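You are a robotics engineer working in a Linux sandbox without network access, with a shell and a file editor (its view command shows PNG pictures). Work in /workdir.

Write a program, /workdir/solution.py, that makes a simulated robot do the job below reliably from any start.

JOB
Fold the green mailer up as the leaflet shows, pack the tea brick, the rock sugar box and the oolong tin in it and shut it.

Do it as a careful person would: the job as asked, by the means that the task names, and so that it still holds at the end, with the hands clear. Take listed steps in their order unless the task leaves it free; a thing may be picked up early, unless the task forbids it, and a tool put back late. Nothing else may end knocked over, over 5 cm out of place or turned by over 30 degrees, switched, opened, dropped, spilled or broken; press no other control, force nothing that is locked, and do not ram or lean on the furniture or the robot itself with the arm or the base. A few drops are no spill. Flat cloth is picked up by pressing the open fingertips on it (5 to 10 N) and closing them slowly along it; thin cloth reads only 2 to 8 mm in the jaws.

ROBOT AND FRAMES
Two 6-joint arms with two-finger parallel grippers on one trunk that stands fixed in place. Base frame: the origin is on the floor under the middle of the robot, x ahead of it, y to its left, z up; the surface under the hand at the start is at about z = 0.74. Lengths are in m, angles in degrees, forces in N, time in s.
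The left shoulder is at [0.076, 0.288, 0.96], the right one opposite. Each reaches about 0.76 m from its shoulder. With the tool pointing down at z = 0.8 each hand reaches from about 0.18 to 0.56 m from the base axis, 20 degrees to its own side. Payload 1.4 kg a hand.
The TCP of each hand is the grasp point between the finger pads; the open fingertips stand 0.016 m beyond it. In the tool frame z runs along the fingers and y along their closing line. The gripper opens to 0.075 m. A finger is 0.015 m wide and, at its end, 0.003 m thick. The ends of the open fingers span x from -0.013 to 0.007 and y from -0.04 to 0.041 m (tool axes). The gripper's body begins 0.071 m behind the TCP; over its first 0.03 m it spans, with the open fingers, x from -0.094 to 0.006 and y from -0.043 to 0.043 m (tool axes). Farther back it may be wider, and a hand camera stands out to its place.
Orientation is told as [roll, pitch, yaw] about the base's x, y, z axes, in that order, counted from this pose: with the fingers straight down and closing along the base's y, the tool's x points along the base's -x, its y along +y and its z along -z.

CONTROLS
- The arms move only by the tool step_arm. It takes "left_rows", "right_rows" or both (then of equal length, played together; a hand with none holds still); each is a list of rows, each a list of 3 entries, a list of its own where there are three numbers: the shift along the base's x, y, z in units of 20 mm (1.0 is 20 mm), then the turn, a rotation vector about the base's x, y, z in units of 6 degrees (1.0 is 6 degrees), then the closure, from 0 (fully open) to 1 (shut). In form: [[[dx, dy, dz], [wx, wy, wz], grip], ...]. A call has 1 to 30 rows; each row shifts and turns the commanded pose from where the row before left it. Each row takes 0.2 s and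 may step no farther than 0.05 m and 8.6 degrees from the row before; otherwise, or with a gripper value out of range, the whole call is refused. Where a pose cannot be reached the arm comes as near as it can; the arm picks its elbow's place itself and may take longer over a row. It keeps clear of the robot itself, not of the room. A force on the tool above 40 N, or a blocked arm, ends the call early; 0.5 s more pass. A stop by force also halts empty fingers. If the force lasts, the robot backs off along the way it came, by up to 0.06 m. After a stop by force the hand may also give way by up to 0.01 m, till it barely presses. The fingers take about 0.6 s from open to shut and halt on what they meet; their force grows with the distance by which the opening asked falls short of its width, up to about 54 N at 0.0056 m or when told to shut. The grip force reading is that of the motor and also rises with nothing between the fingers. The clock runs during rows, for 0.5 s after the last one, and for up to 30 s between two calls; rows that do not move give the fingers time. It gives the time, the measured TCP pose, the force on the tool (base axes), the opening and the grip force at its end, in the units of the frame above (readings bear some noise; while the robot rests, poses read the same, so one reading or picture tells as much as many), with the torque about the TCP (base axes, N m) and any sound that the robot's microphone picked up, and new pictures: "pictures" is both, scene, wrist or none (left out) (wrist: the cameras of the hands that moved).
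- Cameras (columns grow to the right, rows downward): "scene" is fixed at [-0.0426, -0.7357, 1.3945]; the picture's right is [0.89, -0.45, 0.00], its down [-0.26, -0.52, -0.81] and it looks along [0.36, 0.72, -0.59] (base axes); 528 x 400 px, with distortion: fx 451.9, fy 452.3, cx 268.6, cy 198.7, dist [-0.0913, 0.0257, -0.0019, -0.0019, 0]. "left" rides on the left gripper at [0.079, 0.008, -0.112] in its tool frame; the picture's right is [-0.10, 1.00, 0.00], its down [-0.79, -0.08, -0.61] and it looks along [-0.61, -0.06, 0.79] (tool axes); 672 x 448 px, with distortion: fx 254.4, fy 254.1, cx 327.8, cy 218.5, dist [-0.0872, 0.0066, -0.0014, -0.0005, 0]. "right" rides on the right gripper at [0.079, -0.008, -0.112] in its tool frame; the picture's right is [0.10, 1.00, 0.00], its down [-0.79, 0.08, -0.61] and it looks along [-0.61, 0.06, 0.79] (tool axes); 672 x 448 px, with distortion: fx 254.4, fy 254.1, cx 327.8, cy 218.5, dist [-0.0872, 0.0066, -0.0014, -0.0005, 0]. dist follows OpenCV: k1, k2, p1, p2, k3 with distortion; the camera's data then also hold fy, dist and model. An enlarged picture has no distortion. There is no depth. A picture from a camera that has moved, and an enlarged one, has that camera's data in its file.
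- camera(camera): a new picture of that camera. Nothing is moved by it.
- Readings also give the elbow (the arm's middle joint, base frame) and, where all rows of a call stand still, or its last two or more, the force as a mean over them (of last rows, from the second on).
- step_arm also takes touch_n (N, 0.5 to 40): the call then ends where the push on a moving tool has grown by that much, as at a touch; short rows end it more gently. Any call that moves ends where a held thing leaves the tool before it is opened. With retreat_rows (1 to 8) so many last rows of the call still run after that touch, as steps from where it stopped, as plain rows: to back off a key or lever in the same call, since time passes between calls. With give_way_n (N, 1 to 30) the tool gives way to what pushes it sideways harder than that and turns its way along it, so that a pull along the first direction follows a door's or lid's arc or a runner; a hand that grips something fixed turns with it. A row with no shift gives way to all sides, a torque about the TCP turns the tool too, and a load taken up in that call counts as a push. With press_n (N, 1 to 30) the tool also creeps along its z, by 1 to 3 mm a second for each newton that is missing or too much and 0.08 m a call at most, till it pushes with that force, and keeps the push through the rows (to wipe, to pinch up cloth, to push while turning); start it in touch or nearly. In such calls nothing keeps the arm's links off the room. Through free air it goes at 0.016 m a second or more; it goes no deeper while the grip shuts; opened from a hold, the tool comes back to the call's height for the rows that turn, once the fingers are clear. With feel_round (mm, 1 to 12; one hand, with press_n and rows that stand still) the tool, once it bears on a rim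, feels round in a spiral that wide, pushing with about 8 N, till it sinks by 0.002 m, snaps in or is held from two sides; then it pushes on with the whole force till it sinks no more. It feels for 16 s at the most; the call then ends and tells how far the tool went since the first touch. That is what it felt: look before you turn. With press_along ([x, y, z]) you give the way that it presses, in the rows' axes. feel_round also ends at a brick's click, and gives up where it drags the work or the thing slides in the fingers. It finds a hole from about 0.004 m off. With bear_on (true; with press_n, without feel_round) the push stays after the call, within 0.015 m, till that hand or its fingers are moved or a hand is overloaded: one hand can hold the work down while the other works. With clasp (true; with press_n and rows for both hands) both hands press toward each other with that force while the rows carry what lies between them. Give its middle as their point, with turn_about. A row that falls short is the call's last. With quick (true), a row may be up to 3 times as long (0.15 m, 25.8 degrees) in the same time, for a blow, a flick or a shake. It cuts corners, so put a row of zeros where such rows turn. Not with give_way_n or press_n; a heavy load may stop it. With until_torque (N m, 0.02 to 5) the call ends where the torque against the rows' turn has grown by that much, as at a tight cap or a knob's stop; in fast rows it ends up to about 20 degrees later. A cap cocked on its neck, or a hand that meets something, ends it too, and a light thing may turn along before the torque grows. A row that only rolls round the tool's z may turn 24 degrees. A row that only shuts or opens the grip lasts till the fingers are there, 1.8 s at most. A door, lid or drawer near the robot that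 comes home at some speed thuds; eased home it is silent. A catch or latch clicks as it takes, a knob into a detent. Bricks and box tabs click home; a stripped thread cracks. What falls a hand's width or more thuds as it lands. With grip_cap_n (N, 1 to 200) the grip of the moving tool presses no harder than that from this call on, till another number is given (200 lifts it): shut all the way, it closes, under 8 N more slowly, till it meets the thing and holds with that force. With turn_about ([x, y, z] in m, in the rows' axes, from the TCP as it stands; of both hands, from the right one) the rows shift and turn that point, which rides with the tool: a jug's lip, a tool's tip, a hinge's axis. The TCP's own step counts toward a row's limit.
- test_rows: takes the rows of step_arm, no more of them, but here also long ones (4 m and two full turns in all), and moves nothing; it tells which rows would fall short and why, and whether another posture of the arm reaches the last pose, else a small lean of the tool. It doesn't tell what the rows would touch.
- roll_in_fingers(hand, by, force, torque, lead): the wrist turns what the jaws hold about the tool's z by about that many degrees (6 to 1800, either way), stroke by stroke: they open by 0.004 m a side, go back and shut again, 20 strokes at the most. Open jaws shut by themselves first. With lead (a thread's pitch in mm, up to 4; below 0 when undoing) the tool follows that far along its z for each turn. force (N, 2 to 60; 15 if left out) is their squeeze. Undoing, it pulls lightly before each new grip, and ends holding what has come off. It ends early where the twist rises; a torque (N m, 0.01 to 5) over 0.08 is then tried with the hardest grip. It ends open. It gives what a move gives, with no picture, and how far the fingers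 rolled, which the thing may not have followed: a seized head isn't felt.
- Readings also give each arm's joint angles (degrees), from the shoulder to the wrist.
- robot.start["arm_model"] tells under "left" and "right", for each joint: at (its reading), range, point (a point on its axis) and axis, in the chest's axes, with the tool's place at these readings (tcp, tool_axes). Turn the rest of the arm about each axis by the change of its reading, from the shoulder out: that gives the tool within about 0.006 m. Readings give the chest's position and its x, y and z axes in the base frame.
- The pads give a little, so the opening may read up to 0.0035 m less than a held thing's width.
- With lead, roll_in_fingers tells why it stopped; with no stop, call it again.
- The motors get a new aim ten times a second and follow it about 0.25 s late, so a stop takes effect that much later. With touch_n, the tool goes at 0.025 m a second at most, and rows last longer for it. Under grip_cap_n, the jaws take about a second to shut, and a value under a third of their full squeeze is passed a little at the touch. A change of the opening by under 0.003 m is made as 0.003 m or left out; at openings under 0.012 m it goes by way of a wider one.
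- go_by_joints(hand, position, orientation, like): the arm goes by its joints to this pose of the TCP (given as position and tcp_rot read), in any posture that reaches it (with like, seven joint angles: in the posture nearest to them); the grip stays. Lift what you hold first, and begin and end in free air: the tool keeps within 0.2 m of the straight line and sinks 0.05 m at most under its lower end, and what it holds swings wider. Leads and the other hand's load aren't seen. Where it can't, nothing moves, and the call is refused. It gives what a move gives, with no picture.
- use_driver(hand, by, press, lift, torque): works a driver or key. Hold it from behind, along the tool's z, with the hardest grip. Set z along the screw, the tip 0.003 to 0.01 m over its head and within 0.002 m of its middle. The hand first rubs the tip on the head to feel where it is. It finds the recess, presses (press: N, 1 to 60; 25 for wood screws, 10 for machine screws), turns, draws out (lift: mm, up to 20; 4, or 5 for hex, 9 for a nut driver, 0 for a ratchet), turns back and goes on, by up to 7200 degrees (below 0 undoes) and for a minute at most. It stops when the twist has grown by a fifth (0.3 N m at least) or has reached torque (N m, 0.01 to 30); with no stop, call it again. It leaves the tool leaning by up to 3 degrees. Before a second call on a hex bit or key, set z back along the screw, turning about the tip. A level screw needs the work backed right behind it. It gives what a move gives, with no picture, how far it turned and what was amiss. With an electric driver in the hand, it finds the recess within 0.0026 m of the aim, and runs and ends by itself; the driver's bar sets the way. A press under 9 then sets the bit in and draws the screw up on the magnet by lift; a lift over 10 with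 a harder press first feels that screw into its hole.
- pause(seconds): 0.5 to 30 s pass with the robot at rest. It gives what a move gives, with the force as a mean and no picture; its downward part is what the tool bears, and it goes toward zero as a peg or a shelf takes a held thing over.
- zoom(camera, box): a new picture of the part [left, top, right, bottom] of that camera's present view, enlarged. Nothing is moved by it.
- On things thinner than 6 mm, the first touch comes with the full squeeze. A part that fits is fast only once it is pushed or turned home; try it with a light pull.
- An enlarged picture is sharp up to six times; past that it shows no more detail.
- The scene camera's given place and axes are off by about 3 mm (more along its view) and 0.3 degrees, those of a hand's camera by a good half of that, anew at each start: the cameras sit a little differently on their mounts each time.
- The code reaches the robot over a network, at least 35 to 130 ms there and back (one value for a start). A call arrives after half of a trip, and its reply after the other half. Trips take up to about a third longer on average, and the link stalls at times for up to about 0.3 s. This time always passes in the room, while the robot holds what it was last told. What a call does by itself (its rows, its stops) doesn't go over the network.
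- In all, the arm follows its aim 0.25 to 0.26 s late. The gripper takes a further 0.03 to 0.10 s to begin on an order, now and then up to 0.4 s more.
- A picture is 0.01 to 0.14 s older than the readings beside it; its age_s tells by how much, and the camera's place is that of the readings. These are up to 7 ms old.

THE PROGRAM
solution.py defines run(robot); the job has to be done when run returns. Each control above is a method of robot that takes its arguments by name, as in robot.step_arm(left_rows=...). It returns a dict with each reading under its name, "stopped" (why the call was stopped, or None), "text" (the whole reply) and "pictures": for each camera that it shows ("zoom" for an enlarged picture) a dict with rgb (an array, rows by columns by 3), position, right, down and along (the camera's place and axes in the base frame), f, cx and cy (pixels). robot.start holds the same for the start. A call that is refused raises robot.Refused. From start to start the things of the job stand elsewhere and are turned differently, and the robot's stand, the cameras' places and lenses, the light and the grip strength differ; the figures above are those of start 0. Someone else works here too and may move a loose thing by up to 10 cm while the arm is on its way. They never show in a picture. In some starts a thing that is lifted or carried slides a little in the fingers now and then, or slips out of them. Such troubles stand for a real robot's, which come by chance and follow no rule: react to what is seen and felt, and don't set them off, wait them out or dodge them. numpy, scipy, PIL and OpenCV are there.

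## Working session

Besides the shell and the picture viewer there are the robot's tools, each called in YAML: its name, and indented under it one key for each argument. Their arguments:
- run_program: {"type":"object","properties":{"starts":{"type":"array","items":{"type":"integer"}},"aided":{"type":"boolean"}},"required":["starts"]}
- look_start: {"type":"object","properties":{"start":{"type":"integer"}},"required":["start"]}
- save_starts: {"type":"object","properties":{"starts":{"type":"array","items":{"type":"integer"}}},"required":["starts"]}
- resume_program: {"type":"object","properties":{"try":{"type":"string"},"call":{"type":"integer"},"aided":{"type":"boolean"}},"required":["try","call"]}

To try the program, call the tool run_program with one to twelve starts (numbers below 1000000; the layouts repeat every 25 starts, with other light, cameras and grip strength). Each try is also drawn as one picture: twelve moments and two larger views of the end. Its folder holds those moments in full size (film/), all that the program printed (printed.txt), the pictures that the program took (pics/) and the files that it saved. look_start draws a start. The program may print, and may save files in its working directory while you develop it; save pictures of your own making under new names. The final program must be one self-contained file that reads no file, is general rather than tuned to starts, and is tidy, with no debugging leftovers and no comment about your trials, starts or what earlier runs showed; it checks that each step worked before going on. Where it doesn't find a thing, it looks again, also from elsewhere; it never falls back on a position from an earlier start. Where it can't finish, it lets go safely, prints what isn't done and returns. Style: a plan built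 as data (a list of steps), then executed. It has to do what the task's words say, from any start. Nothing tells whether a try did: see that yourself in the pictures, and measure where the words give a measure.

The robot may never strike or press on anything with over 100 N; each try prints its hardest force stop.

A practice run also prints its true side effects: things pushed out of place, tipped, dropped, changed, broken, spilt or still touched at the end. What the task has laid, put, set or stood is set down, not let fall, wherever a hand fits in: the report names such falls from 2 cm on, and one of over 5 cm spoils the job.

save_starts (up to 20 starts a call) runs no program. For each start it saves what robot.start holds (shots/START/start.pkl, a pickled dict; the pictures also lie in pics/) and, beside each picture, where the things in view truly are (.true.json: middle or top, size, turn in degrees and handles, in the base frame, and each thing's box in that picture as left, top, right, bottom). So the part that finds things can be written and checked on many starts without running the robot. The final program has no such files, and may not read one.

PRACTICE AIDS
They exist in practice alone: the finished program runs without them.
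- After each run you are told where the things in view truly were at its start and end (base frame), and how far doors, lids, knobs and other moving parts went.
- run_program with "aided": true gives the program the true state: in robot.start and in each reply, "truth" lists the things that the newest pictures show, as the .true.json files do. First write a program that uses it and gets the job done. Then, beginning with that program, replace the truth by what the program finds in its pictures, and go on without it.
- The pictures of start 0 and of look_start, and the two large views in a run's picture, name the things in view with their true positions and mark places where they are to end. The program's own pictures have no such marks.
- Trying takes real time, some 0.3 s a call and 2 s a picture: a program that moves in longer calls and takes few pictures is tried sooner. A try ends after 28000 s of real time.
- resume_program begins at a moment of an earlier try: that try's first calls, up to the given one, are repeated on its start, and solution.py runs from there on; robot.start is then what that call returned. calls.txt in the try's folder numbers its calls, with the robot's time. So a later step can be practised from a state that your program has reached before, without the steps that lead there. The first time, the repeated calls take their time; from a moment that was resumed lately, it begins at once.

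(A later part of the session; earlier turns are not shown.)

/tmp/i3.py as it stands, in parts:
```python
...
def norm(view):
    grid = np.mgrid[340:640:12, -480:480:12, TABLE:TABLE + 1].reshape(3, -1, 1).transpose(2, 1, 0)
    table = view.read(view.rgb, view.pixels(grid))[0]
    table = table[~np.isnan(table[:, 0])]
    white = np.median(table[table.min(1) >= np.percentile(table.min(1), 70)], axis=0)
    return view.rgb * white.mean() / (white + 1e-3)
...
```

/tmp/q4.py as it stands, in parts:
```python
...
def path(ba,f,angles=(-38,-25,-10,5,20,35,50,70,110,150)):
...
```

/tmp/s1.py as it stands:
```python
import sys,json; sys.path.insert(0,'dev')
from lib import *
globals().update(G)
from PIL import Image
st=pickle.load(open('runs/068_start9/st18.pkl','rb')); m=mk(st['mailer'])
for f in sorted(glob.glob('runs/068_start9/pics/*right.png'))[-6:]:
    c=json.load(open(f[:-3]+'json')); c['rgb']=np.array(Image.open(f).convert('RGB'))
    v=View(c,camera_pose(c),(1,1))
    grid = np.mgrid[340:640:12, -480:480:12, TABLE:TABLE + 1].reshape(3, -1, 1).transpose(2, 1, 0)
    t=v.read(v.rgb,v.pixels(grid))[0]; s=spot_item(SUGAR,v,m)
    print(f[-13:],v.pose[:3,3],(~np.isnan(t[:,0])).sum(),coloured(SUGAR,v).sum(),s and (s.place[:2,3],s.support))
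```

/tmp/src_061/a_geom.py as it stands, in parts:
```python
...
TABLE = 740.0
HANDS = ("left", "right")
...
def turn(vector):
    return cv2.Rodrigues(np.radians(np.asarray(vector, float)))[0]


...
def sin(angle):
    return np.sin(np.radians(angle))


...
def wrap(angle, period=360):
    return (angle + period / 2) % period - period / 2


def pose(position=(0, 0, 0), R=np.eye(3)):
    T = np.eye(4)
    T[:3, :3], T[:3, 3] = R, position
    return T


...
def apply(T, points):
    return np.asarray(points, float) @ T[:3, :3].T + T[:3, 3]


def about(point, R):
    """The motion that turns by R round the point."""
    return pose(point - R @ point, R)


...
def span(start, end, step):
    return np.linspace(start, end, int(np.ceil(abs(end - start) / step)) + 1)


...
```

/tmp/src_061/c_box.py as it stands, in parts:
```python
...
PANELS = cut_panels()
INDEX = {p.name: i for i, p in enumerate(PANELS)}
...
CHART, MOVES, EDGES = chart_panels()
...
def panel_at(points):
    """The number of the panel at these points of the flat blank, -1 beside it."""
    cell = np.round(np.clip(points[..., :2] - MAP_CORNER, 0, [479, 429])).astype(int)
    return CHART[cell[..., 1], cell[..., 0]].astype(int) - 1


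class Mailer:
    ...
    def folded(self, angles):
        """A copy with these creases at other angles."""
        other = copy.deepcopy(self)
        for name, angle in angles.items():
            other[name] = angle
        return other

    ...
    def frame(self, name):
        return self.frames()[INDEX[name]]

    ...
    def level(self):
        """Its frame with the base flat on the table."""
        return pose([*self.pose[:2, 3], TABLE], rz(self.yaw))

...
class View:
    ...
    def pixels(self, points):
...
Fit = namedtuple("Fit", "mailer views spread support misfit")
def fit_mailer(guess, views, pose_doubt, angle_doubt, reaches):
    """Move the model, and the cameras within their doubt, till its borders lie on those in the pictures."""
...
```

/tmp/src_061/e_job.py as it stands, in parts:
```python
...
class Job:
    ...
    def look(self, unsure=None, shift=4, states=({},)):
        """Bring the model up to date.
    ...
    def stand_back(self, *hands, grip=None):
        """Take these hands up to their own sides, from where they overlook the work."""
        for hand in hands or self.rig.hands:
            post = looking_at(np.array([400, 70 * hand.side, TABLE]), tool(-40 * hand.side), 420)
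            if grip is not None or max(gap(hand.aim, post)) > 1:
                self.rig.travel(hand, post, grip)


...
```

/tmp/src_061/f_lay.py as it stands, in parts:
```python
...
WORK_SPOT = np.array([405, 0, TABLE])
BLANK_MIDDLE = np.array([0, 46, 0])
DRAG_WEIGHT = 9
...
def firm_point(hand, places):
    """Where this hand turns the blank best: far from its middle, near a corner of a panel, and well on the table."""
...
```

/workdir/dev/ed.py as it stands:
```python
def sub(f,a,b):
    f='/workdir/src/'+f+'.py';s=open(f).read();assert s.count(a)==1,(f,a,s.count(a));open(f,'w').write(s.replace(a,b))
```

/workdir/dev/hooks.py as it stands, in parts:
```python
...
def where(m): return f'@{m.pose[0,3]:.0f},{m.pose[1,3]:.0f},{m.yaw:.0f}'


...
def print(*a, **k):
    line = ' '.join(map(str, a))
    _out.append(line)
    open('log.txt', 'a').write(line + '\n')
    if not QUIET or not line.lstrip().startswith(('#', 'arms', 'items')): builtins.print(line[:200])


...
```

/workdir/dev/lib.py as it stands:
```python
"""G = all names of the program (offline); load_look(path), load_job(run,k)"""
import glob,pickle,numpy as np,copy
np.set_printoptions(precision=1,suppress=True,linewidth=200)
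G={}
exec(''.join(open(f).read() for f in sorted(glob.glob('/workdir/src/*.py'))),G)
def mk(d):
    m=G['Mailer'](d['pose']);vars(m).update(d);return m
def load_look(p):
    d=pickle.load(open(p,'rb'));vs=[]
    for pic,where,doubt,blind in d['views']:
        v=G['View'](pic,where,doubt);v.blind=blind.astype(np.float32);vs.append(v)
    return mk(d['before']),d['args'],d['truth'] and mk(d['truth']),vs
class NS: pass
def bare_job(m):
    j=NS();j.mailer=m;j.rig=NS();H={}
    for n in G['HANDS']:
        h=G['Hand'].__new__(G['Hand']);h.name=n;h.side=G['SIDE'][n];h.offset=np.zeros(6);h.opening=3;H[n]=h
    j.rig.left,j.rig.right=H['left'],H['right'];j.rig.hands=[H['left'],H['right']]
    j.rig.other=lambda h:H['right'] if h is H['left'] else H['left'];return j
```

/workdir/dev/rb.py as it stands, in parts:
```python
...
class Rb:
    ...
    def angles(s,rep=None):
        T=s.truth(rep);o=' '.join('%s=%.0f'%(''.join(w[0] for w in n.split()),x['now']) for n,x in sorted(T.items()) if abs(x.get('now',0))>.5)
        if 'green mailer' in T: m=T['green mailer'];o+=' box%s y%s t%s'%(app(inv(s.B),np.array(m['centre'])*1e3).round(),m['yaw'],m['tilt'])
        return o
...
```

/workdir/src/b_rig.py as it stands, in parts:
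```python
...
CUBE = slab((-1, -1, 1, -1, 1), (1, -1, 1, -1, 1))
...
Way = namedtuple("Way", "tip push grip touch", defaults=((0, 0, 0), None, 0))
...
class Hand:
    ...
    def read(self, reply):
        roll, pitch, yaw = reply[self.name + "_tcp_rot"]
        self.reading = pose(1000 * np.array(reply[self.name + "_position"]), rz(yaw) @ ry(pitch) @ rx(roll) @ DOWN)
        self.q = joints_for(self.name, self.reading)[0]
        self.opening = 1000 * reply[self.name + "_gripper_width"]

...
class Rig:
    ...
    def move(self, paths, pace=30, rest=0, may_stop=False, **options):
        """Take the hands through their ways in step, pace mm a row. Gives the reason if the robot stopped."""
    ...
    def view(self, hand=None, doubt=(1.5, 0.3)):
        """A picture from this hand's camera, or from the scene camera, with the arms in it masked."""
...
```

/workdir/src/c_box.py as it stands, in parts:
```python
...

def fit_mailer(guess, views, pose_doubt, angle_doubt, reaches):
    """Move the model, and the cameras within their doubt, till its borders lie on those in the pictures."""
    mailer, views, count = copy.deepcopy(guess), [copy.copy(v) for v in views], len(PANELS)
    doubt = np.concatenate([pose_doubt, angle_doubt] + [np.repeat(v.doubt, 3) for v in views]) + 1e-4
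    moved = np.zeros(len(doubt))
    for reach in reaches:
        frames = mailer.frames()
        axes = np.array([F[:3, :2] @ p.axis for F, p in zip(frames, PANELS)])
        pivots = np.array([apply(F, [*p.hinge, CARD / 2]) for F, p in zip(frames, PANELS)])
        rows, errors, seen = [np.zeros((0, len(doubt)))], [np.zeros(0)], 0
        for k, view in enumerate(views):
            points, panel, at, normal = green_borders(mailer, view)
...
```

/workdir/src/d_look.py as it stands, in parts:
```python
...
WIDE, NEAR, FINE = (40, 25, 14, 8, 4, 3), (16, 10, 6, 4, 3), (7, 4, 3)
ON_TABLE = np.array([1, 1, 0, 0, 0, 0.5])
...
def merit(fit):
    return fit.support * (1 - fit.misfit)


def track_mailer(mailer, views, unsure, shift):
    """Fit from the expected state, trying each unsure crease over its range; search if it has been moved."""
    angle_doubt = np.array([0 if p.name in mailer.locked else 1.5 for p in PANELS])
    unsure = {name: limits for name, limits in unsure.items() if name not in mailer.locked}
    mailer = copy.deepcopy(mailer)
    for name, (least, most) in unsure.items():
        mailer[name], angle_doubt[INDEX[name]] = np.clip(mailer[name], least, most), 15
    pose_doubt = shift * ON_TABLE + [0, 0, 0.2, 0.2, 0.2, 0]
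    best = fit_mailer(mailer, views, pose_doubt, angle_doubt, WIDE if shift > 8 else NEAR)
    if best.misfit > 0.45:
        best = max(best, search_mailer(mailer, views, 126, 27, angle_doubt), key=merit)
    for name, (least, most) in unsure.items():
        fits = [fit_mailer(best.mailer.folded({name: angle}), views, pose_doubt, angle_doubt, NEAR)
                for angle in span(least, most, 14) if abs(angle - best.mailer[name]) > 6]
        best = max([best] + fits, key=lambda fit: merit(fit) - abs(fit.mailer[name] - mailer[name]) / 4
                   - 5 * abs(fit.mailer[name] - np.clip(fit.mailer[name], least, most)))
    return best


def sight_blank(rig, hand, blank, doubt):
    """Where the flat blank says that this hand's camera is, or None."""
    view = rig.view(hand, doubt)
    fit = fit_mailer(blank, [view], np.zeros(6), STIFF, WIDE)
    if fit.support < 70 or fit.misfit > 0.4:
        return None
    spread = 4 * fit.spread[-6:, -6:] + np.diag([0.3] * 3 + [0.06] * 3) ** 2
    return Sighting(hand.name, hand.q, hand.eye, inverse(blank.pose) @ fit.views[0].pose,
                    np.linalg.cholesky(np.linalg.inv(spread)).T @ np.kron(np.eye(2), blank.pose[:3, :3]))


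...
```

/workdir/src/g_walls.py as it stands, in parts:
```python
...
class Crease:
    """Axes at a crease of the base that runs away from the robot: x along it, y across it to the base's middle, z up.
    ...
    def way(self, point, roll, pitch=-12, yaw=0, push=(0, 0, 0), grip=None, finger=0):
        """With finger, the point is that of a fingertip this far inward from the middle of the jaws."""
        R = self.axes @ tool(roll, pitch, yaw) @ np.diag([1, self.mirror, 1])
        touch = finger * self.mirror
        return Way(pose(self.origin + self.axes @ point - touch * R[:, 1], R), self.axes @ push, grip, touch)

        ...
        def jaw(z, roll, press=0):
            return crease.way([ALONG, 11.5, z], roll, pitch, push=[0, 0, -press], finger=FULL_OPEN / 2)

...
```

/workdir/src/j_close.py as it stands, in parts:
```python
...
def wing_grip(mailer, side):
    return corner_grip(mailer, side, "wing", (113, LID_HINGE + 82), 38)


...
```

View /workdir/view/a.png

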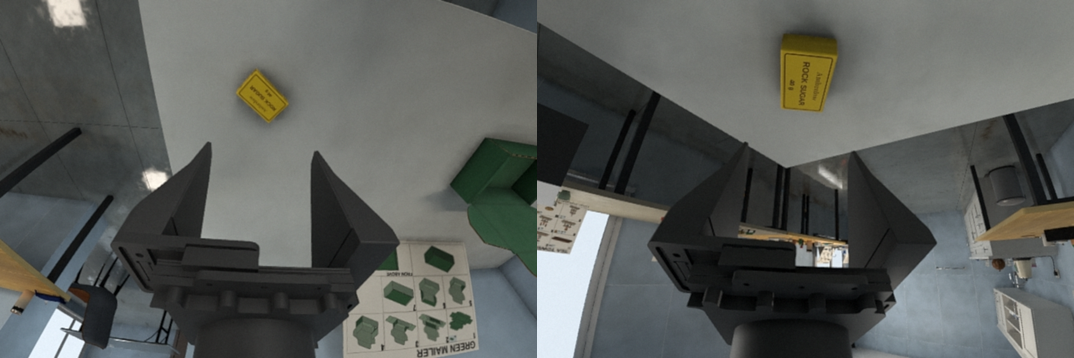

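```bash
cd /workdir && python3 - <<'E'
import sys; sys.path.insert(0,'dev')
from ed import sub
sub('d_things','''    grid = np.mgrid[340:640:12, -480:480:12, TABLE:TABLE + 1].reshape(3, -1, 1).transpose(2, 1, 0)
    table = view.read(view.rgb, view.pixels(grid))[0]
    table = table[~np.isnan(table[:, 0])]
    if len(table) < 20:
        return np.zeros(view.blind.shape, np.uint8)
''','''    grid = np.mgrid[196:640:12, -612:613:12, TABLE:TABLE + 1].reshape(3, -1).T
    table = view.read(view.rgb, view.pixels(grid[None]))[0]
    seen = ~np.isnan(table[:, 0])
    if seen.sum() < 20:
        return np.zeros(view.blind.shape, np.uint8)
    outlying = np.maximum(340 - grid[seen, 0], abs(grid[seen, 1]) - 480).clip(0)
    table = table[seen][outlying <= np.sort(outlying)[:120].max()]
''')
E
python3 /tmp/s1.py;  python3 dev/lookpic.py runs/068_start12/look213.pkl
```

```text
588_right.png [ 250.6 -540.6 1057.2] 1393 2770 (array([ 332.3, -540. ]), 73)
594_right.png [ 419.9 -427.8  891.3] 1 6065 (array([ 337.5, -541.7]), 148)
598_right.png [ 251.6 -540.  1055.7] 1393 2825 (array([ 332.3, -540.1]), 75)
602_right.png [ 419.6 -427.1  891.4] 2 6078 (array([ 338.3, -540.7]), 148)
605_right.png [ 250.5 -541.3 1057.6] 1398 2792 (array([ 332.1, -540.3]), 73)
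608_right.png [ 419.7 -427.4  890.8] 2 6118 (array([ 338.4, -540.8]), 148)
tracked 561 0.08 517 {'front': 82, 'left front ear': -32, 'right front ear': -3} truth 562 0.07 525 {'front': 83, 'left front ear': -34, 'right front ear': -35} {'front': (60, 98), 'left front ear': (-55, 0), 'right front ear': (-55, 0)}
```

View /workdir/view/a.png

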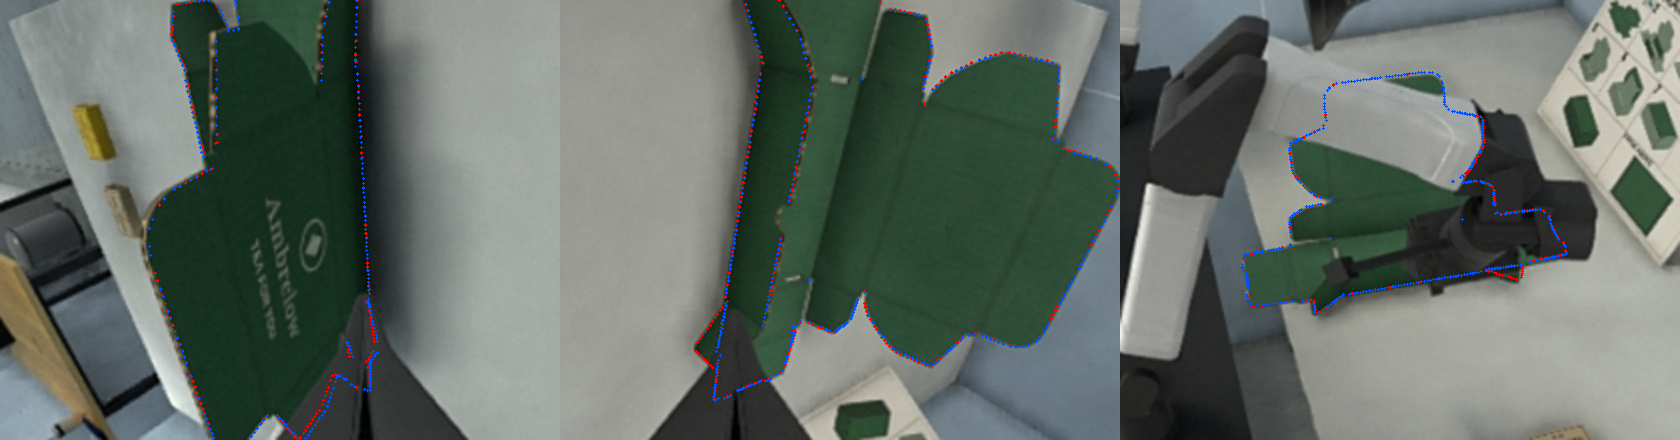

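```bash
cd /workdir && python3 - <<'E'
import sys; sys.path.insert(0,'dev')
from ed import sub
# soft landings
sub('b_rig','''class Hand:
''','''def landing(tip, force):
    """Ways that touch down gently at this pose before they press with the force."""
    return [tip] + 2 * [Way(tip, (0, 0, -2))] + [Way(tip, (0, 0, -force))]


class Hand:
''')
sub('g_walls','rig.move({hand: [way.tip, Way(way.tip, (0, 0, -force))]}, pace=10, rest=1)','rig.move({hand: landing(way.tip, force)}, pace=8, rest=1)')
sub('g_walls','rig.move({hand: [jaw(1, upright), jaw(1, upright, 22)]}, pace=8, rest=1)','rig.move({hand: [jaw(1, upright, press) for press in (0, 2, 2, 22)]}, pace=8, rest=1)')
sub('f_lay','rig.move({hand: [ways[0].tip, Way(ways[0].tip, (0, 0, -DRAG_WEIGHT))] for hand, ways in paths.items()}, pace=10, rest=1)',
 'rig.move({hand: landing(ways[0].tip, DRAG_WEIGHT) for hand, ways in paths.items()}, pace=8, rest=1)')
sub('h_sides','rig.move({hand: [ridge, Way(ridge, (0, 0, -20))]}, pace=6, rest=2)','rig.move({hand: landing(ridge, 20)}, pace=6, rest=2)')
sub('j_close','rig.move({hand: [spot, Way(spot.tip, (0, 0, -10))]}, pace=6, rest=2)','rig.move({hand: landing(spot.tip, 10)}, pace=6, rest=2)')
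# re-lay
sub('f_lay','def firm_point(hand, places):','def firm_point(mailer, hand, places):')
sub('f_lay','''    inside = np.all([panel_at(points + 9 * step) == panels for step in CUBE], axis=0) & (panels >= 0)
''','''    flat = np.flatnonzero(MOVES @ (abs(mailer.angles) > 4) == 0)
    inside = np.all([panel_at(points + 9 * step) == panels for step in CUBE], axis=0) & np.isin(panels, flat)
''')
sub('f_lay','firm_point(hand, places) if','firm_point(job.mailer, hand, places) if')
sub('f_lay','''def lay_blank(job''','''def off_spot(mailer):
    """How far the blank is from lying straight at the work spot; up to 1 is good."""
    return np.linalg.norm([*(mailer.pose[:2, 3] - WORK_SPOT[:2]) / [12, 24], wrap(mailer.yaw, 180) / 4.5])


def lay_blank(job''')
sub('f_lay','''        now = job.mailer.level()
        middle, twist = apply(now, BLANK_MIDDLE), -wrap(job.mailer.yaw, 180)
        if np.linalg.norm([*(now[:2, 3] - WORK_SPOT[:2]) / [12, 24], twist / 4.5]) < 1 + attempt / 2:
            return
''','''        if off_spot(job.mailer) < 1 + attempt / 2:
            return
        now = job.mailer.level()
        middle, twist = apply(now, BLANK_MIDDLE), -wrap(job.mailer.yaw, 180)
''')
sub('g_walls','''        crease = Crease(job, "front")
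        hand = crease.hand
        job.stand_back(crease.helper)
''','''        if off_spot(job.mailer) > 2:
            lay_blank(job, 0)
        crease = Crease(job, "front")
        hand = crease.hand
        job.stand_back(crease.helper)
''')
sub('g_walls','''    rig, front, back = job.rig, Crease(job, "front"), Crease(job, "back")
''','''    if off_spot(job.mailer) > 2.4 and job.mailer["back"] < 5:
        lay_blank(job, 1)
    rig, front, back = job.rig, Crease(job, "front"), Crease(job, "back")
''')
# ears
sub('g_walls','''    job.mailer[wall] = max(rest, 0.6 * reached - 10)
''','''    job.mailer[wall] = max(rest, 0.6 * reached - 10)
    for side in HANDS:
        ear = f"{side} {wall} ear"
        job.mailer[ear] = min(job.mailer[ear], np.interp(reached, [140, 155, 165, 175], [0, -15, -35, -50]))
''')
sub('h_sides','''CARD_GRIP = 25
''','''CARD_GRIP = 25
EARS = [f"{side} {end} ear" for side in HANDS for end in ("back", "front")]
STANDING = {"front": (65, 100), "back": (55, 100), **dict.fromkeys(EARS, (-50, 105))}
''')
sub('h_sides','job.look({"front": (65, 100)}, shift=12)','job.look(STANDING, shift=12)')
sub('h_sides','job.look({name: (rest - 10, 105), end: (60, 100)})','job.look(STANDING)')
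sub('h_sides','job.look({"front": (65, 100), "back": (55, 100)}, shift=12)','job.look(STANDING, shift=12)')
# wings
sub('j_close','''        trial = mailer.folded({f"{hand.name} wing": wing, "lid": lid})
        return Way(wing_grip(trial, hand.name), (0, 0, -min(4.5, 175 / (82 * sin(max(lid, 0)) + 25))))
''','''        """The grippers splay a little as the wings come in, which keeps the two wrists apart."""
        trial = mailer.folded({f"{hand.name} wing": wing, "lid": lid})
        tip, splay = wing_grip(trial, hand.name), np.interp(wing, [60, 90], [0, 3 * hand.side]) * trial.frame("lid")[:3, 2]
        return Way(about(tip[:3, 3], turn(splay)) @ tip, (0, 0, -min(4.5, 175 / (82 * sin(max(lid, 0)) + 25))))
''')
sub('j_close','''wing"], 98, 20)]''','''wing"], 93, 20)]''')
sub('j_close','np.interp(lid, [20, 36], [98, 95])','np.interp(lid, [5, 18, 36], [93, 97, 95])')
E
cat > /tmp/t1.py <<'E'
import sys,re,time; sys.path.insert(0,'dev')
from lib import *
globals().update(G)
for s in map(int,sys.argv[1:]):
    log=open(f'runs/068_start{s}/log.txt').read()
    a=int(re.search(r'#(\d+) \[8\]',log).group(1)); b=re.search(r'#(\d+) \[15\]',log); b=int(b.group(1)) if b else int(re.search(r'#(\d+) \[13\]',log).group(1))
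    for n in sorted(int(f.split('look')[1][:-4]) for f in glob.glob(f'runs/068_start{s}/look*.pkl')):
        if not a<n<=b: continue
        m,(u,shift),t,vs=load_look(f'runs/068_start{s}/look{n}.pkl')
        for e in EARS:
            if e not in m.locked and (m[e]<30 and 'front' in e): m[e]=-30
        t0=time.time(); f=track_mailer(m,vs,STANDING,shift)
        bad={k:(round(m[k]),round(f.mailer[k]),round(t[k])) for k in STANDING if abs(f.mailer[k]-t[k])>9 and k not in m.locked}
        if bad: print(s,n,bad,'%.1fs'%(time.time()-t0))
E
(python3 /tmp/t1.py 3 5 7 12 > /tmp/o1 &  python3 /tmp/t1.py 13 15 14 9 > /tmp/o2; wait); cat /tmp/o1 /tmp/o2
```

```text
3 296 {'left front ear': (80, -1, 81)} 15.5s
3 311 {'left front ear': (79, -1, 81)} 12.6s
3 373 {'right front ear': (77, 78, 90)} 21.9s
7 309 {'left front ear': (-30, -1, -30)} 13.2s
7 392 {'right front ear': (73, 77, 90)} 30.0s
7 448 {'left front ear': (77, 80, 90)} 11.8s
13 335 {'left front ear': (80, 55, -35)} 16.3s
13 418 {'right front ear': (80, 78, 90)} 24.2s
13 466 {'left front ear': (100, 83, -70)} 6.2s
15 271 {'front': (78, 71, 82)} 17.1s
15 285 {'front': (70, 70, 82), 'left front ear': (75, 74, 84)} 12.5s
15 312 {'front': (77, 70, 80), 'right front ear': (101, 104, -35)} 20.2s
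14 308 {'left front ear': (80, -1, 84)} 42.3s
14 323 {'left front ear': (101, 85, 94)} 28.8s
14 391 {'left front ear': (87, 82, 94), 'right front ear': (77, 77, 90)} 31.4s
9 266 {'left front ear': (80, -1, 82)} 13.9s
9 279 {'left front ear': (79, 73, 82)} 14.5s
9 332 {'right back ear': (75, 78, 90), 'right front ear': (78, 80, 90)} 4.1s
```

```bash
cd /workdir && python3 - <<'E'
import sys; sys.path.insert(0,'dev')
from ed import sub
sub('c_box','''        rows, errors, seen = [np.zeros((0, len(doubt)))], [np.zeros(0)], 0
''','''        rows, errors, cells, seen = [np.zeros((0, len(doubt)))], [np.zeros(0)], [np.zeros(0)], 0
''')
sub('c_box','''            seen += visible.sum()
''','''            cell = np.round(at / 2.5) @ [1, 1e3] + 1e6 * k
            seen += len(np.unique(cell[visible]))
            cells.append(cell[found])
''')
sub('c_box','''    left = abs(error - J @ step)
    return Fit(mailer, views, np.linalg.inv(normal_matrix), (left < 1.2).sum(), 1 - (left < 1.2).sum() / max(seen, 1))
''','''    support = len(np.unique(np.concatenate(cells)[abs(error - J @ step) < 1.2]))
    return Fit(mailer, views, np.linalg.inv(normal_matrix), support, 1 - support / max(seen, 1))
''')
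E
cat > /tmp/t2.py <<'E'
import sys; sys.path.insert(0,'dev')
from lib import *
globals().update(G)
for s,n,e in((3,296,'left front ear'),(14,308,'left front ear'),(9,266,'left front ear'),(7,309,'left front ear'),(15,312,'right front ear'),(13,335,'left front ear')):
    m,(u,shift),t,vs=load_look(f'runs/068_start{s}/look{n}.pkl')
    m.angles=t.angles.copy(); m=fit_mailer(m,vs,4*ON_TABLE,np.full(len(PANELS),1.),NEAR).mailer
    out=[]
    for a in (-35,-1,50,80,102):
        f=fit_mailer(m.folded({e:a}),vs,4*ON_TABLE,np.array([15 if p.name in (e,'front') else 1.5 for p in PANELS]),NEAR); out.append(f'{a}->{f.mailer[e]:.0f},fr{f.mailer["front"]:.0f}: {f.support} {f.misfit:.2f} ={merit(f):.0f}')
    print(s,n,round(t[e]),round(t['front']),' | '.join(out))
E
export OMP_NUM_THREADS=1 OPENBLAS_NUM_THREADS=1; time python3 /tmp/t2.py
```

```text
3 296 81 79 -35->-1,fr77: 477 0.12 =417 | -1->-1,fr79: 401 0.12 =353 | 50->47,fr77: 455 0.14 =390 | 80->80,fr77: 450 0.15 =383 | 102->81,fr78: 424 0.16 =355
14 308 84 83 -35->-0,fr79: 448 0.10 =405 | -1->6,fr79: 458 0.11 =410 | 50->38,fr79: 480 0.11 =427 | 80->82,fr79: 490 0.09 =445 | 102->83,fr79: 486 0.10 =439
9 266 82 79 -35->-1,fr78: 569 0.10 =511 | -1->-0,fr78: 578 0.10 =520 | 50->50,fr77: 605 0.12 =531 | 80->79,fr76: 616 0.11 =551 | 102->80,fr77: 610 0.11 =545
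7 309 -30 80 -35->-29,fr78: 610 0.12 =535 | -1->-29,fr78: 611 0.12 =537 | 50->50,fr78: 589 0.15 =502 | 80->57,fr78: 589 0.14 =505 | 102->99,fr78: 589 0.13 =511
15 312 -35 80 -35->-32,fr77: 444 0.18 =364 | -1->-32,fr77: 442 0.18 =362 | 50->33,fr77: 428 0.19 =346 | 80->56,fr76: 451 0.18 =369 | 102->103,fr77: 425 0.18 =349
13 335 -35 80 -35->-34,fr79: 554 0.11 =493 | -1->-34,fr79: 554 0.11 =493 | 50->51,fr79: 526 0.16 =443 | 80->58,fr79: 524 0.16 =438 | 102->103,fr79: 526 0.15 =449
real	0m2.834s
user	0m2.736s
sys	0m0.072s
```

```bash
cd /workdir && cp src/d_look.py /tmp/d_look_old.py && python3 - <<'E'
import sys; sys.path.insert(0,'dev')
from ed import sub
s=open('src/d_look.py').read()
a=s.index('    for name, (least, most) in unsure.items():\n        fits'); b=s.index('def sight_blank')
s=s[:a]+'''    for name, (least, most) in unsure.items():
        def worth(fit):
            angle = fit.mailer[name]
            return merit(fit) - abs(angle - mailer[name]) / 7 - 5 * abs(angle - np.clip(angle, least, most))

        alone = np.where(np.arange(len(PANELS)) == INDEX[name], 15, 0)
        choice = max((fit_mailer(best.mailer.folded({name: angle}), best.views, np.zeros(6), alone, NEAR[1:], trust=0)
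                      for angle in [best.mailer[name], *span(least, most, 11)]), key=worth)
        if abs(choice.mailer[name] - best.mailer[name]) > 2:
            best = fit_mailer(choice.mailer, best.views, pose_doubt / 3, np.minimum(angle_doubt, 3), FINE, trust=0.5)
    return best


'''+s[b:]
s=s.replace('trust=','play=')
open('src/d_look.py','w').write(s)
sub('c_box','def fit_mailer(guess, views, pose_doubt, angle_doubt, reaches):','def fit_mailer(guess, views, pose_doubt, angle_doubt, reaches, play=1):')
sub('c_box','"""Move the model, and the cameras within their doubt, till its borders lie on those in the pictures."""','"""Move the model, and the cameras within play times their doubt, till its borders lie on those in the pictures."""')
sub('c_box','[np.repeat(v.doubt, 3) for v in views]','[play * np.repeat(v.doubt, 3) for v in views]')
E
cat > /tmp/t1.py <<'E'
import sys,re,time; sys.path.insert(0,'dev')
from lib import *
globals().update(G)
run=sys.argv[1]; cnt=0; T=0; lo=[]
for s in map(int,sys.argv[2:]):
    log=open(f'runs/{run}_start{s}/log.txt').read()
    ends={int(k):int(n) for n,k in re.findall(r'#(\d+) \[(\d+)\]',log)}
    for n in sorted(int(f.split('look')[1][:-4]) for f in glob.glob(f'runs/{run}_start{s}/look*.pkl')):
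        step=min([k for k,e in ends.items() if e>=n],default=99)
        if step<5: continue
        m,(u,shift),t,vs=load_look(f'runs/{run}_start{s}/look{n}.pkl')
        if run=='068':
            if 8<=step<=15:
                for e in EARS:
                    if e not in m.locked and (m[e]<30 and 'front' in e): m[e]=-30
            if 9<=step<=15 and u and 'right wall' not in u: u=STANDING
        t0=time.process_time(); f=track_mailer(m,vs,u or {},shift); T+=time.process_time()-t0; cnt+=1; lo.append((f.support,round(f.misfit,2)))
        bad={k:(round(m[k]),round(f.mailer[k]),round(t[k])) for k in u or {} if abs(f.mailer[k]-t[k])>(14 if 'ear' in k else 7) and k not in m.locked}
        if bad: print(s,n,step,bad)
print(cnt,'looks %.1fs each'%(T/cnt),min(lo),max(l[1] for l in lo))
E
export OMP_NUM_THREADS=1 OPENBLAS_NUM_THREADS=1; (python3 /tmp/t1.py 068 3 5 7 12 4 8 > /tmp/o1 &  python3 /tmp/t1.py 068 13 15 14 9 11 6 > /tmp/o2; wait); cat /tmp/o1 /tmp/o2
```

```text
5 320 13 {'front': (72, 73, 81)}
5 335 13 {'front': (72, 72, 81)}
5 418 14 {'right wall': (89, 79, 52), 'right top': (78, 85, 33), 'right inner': (100, 84, 72)}
5 496 14 {'right wall': (88, 87, 13), 'right top': (79, 61, 34), 'right inner': (100, 98, 66)}
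12 368 14 {'right front ear': (102, 83, -34)}
12 381 14 {'right wall': (90, 81, 52), 'right top': (79, 85, 32), 'right inner': (100, 83, 73)}
12 461 14 {'right top': (80, 101, 21), 'right inner': (100, 49, 72)}
4 600 23 {'flap': (102, 102, 89)}
106 looks 2.2s each (278, 0.39) 0.39
13 466 15 {'left front ear': (100, 89, -70)}
15 300 13 {'left front ear': (75, 60, 84), 'right front ear': (80, 105, -37)}
15 312 13 {'front': (77, 70, 80), 'right front ear': (101, 102, -35)}
15 379 14 {'front': (89, 69, 77), 'right back ear': (75, 100, 80)}
15 395 14 {'right wall': (92, 93, 52), 'right top': (79, 48, 36), 'right inner': (100, 91, 71)}
15 460 14 {'right front ear': (102, 102, -33)}
15 475 14 {'right wall': (92, 94, 13), 'right top': (80, 68, 22), 'right inner': (100, 94, 70)}
92 looks 2.1s each (298, 0.31) 0.32
```

```bash
cd /workdir && wc -l src/*.py dev/*.py && ls runs | tail -20
```

```text
   148 src/a_geom.py
   288 src/b_rig.py
   281 src/c_box.py
    91 src/d_look.py
    83 src/d_things.py
   113 src/e_job.py
   191 src/e_things.py
    73 src/f_lay.py
   181 src/g_walls.py
   259 src/h_sides.py
    23 src/i_pack.py
   218 src/j_close.py
    63 src/z_plan.py
    47 dev/base.py
    13 dev/build.py
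    15 dev/cal0.py
    35 dev/cal1.py
    33 dev/cal2.py
    28 dev/clr.py
    14 dev/e1.py
    24 dev/e10.py
     7 dev/e11.py
    23 dev/e2.py
    11 dev/e3.py
    25 dev/e4.py
    30 dev/e5.py
    33 dev/e6.py
    29 dev/e7.py
    27 dev/e8.py
    42 dev/e9.py
     2 dev/ed.py
   181 dev/hooks.py
    24 dev/items.py
   100 dev/kin.py
    23 dev/kin0.py
    14 dev/lay.py
    19 dev/lib.py
    18 dev/lookpic.py
    51 dev/mock.py
    11 dev/mont.py
    17 dev/pic.py
    74 dev/rb.py
    17 dev/rect.py
    19 dev/rect2.py
    10 dev/st.py
    20 dev/stiff.py
    16 dev/summ.py
     1 dev/t.py
    14 dev/x1.py
    21 dev/x2.py
    34 dev/x3.py
    15 dev/x4.py
  3149 total
062_start2
063_start2
064_start2
065_start2
066_start2
067_start2
068_start11
068_start12
068_start13
068_start14
068_start15
068_start3
068_start4
068_start5
068_start6
068_start7
068_start8
068_start9
069_start6
070_start6
```

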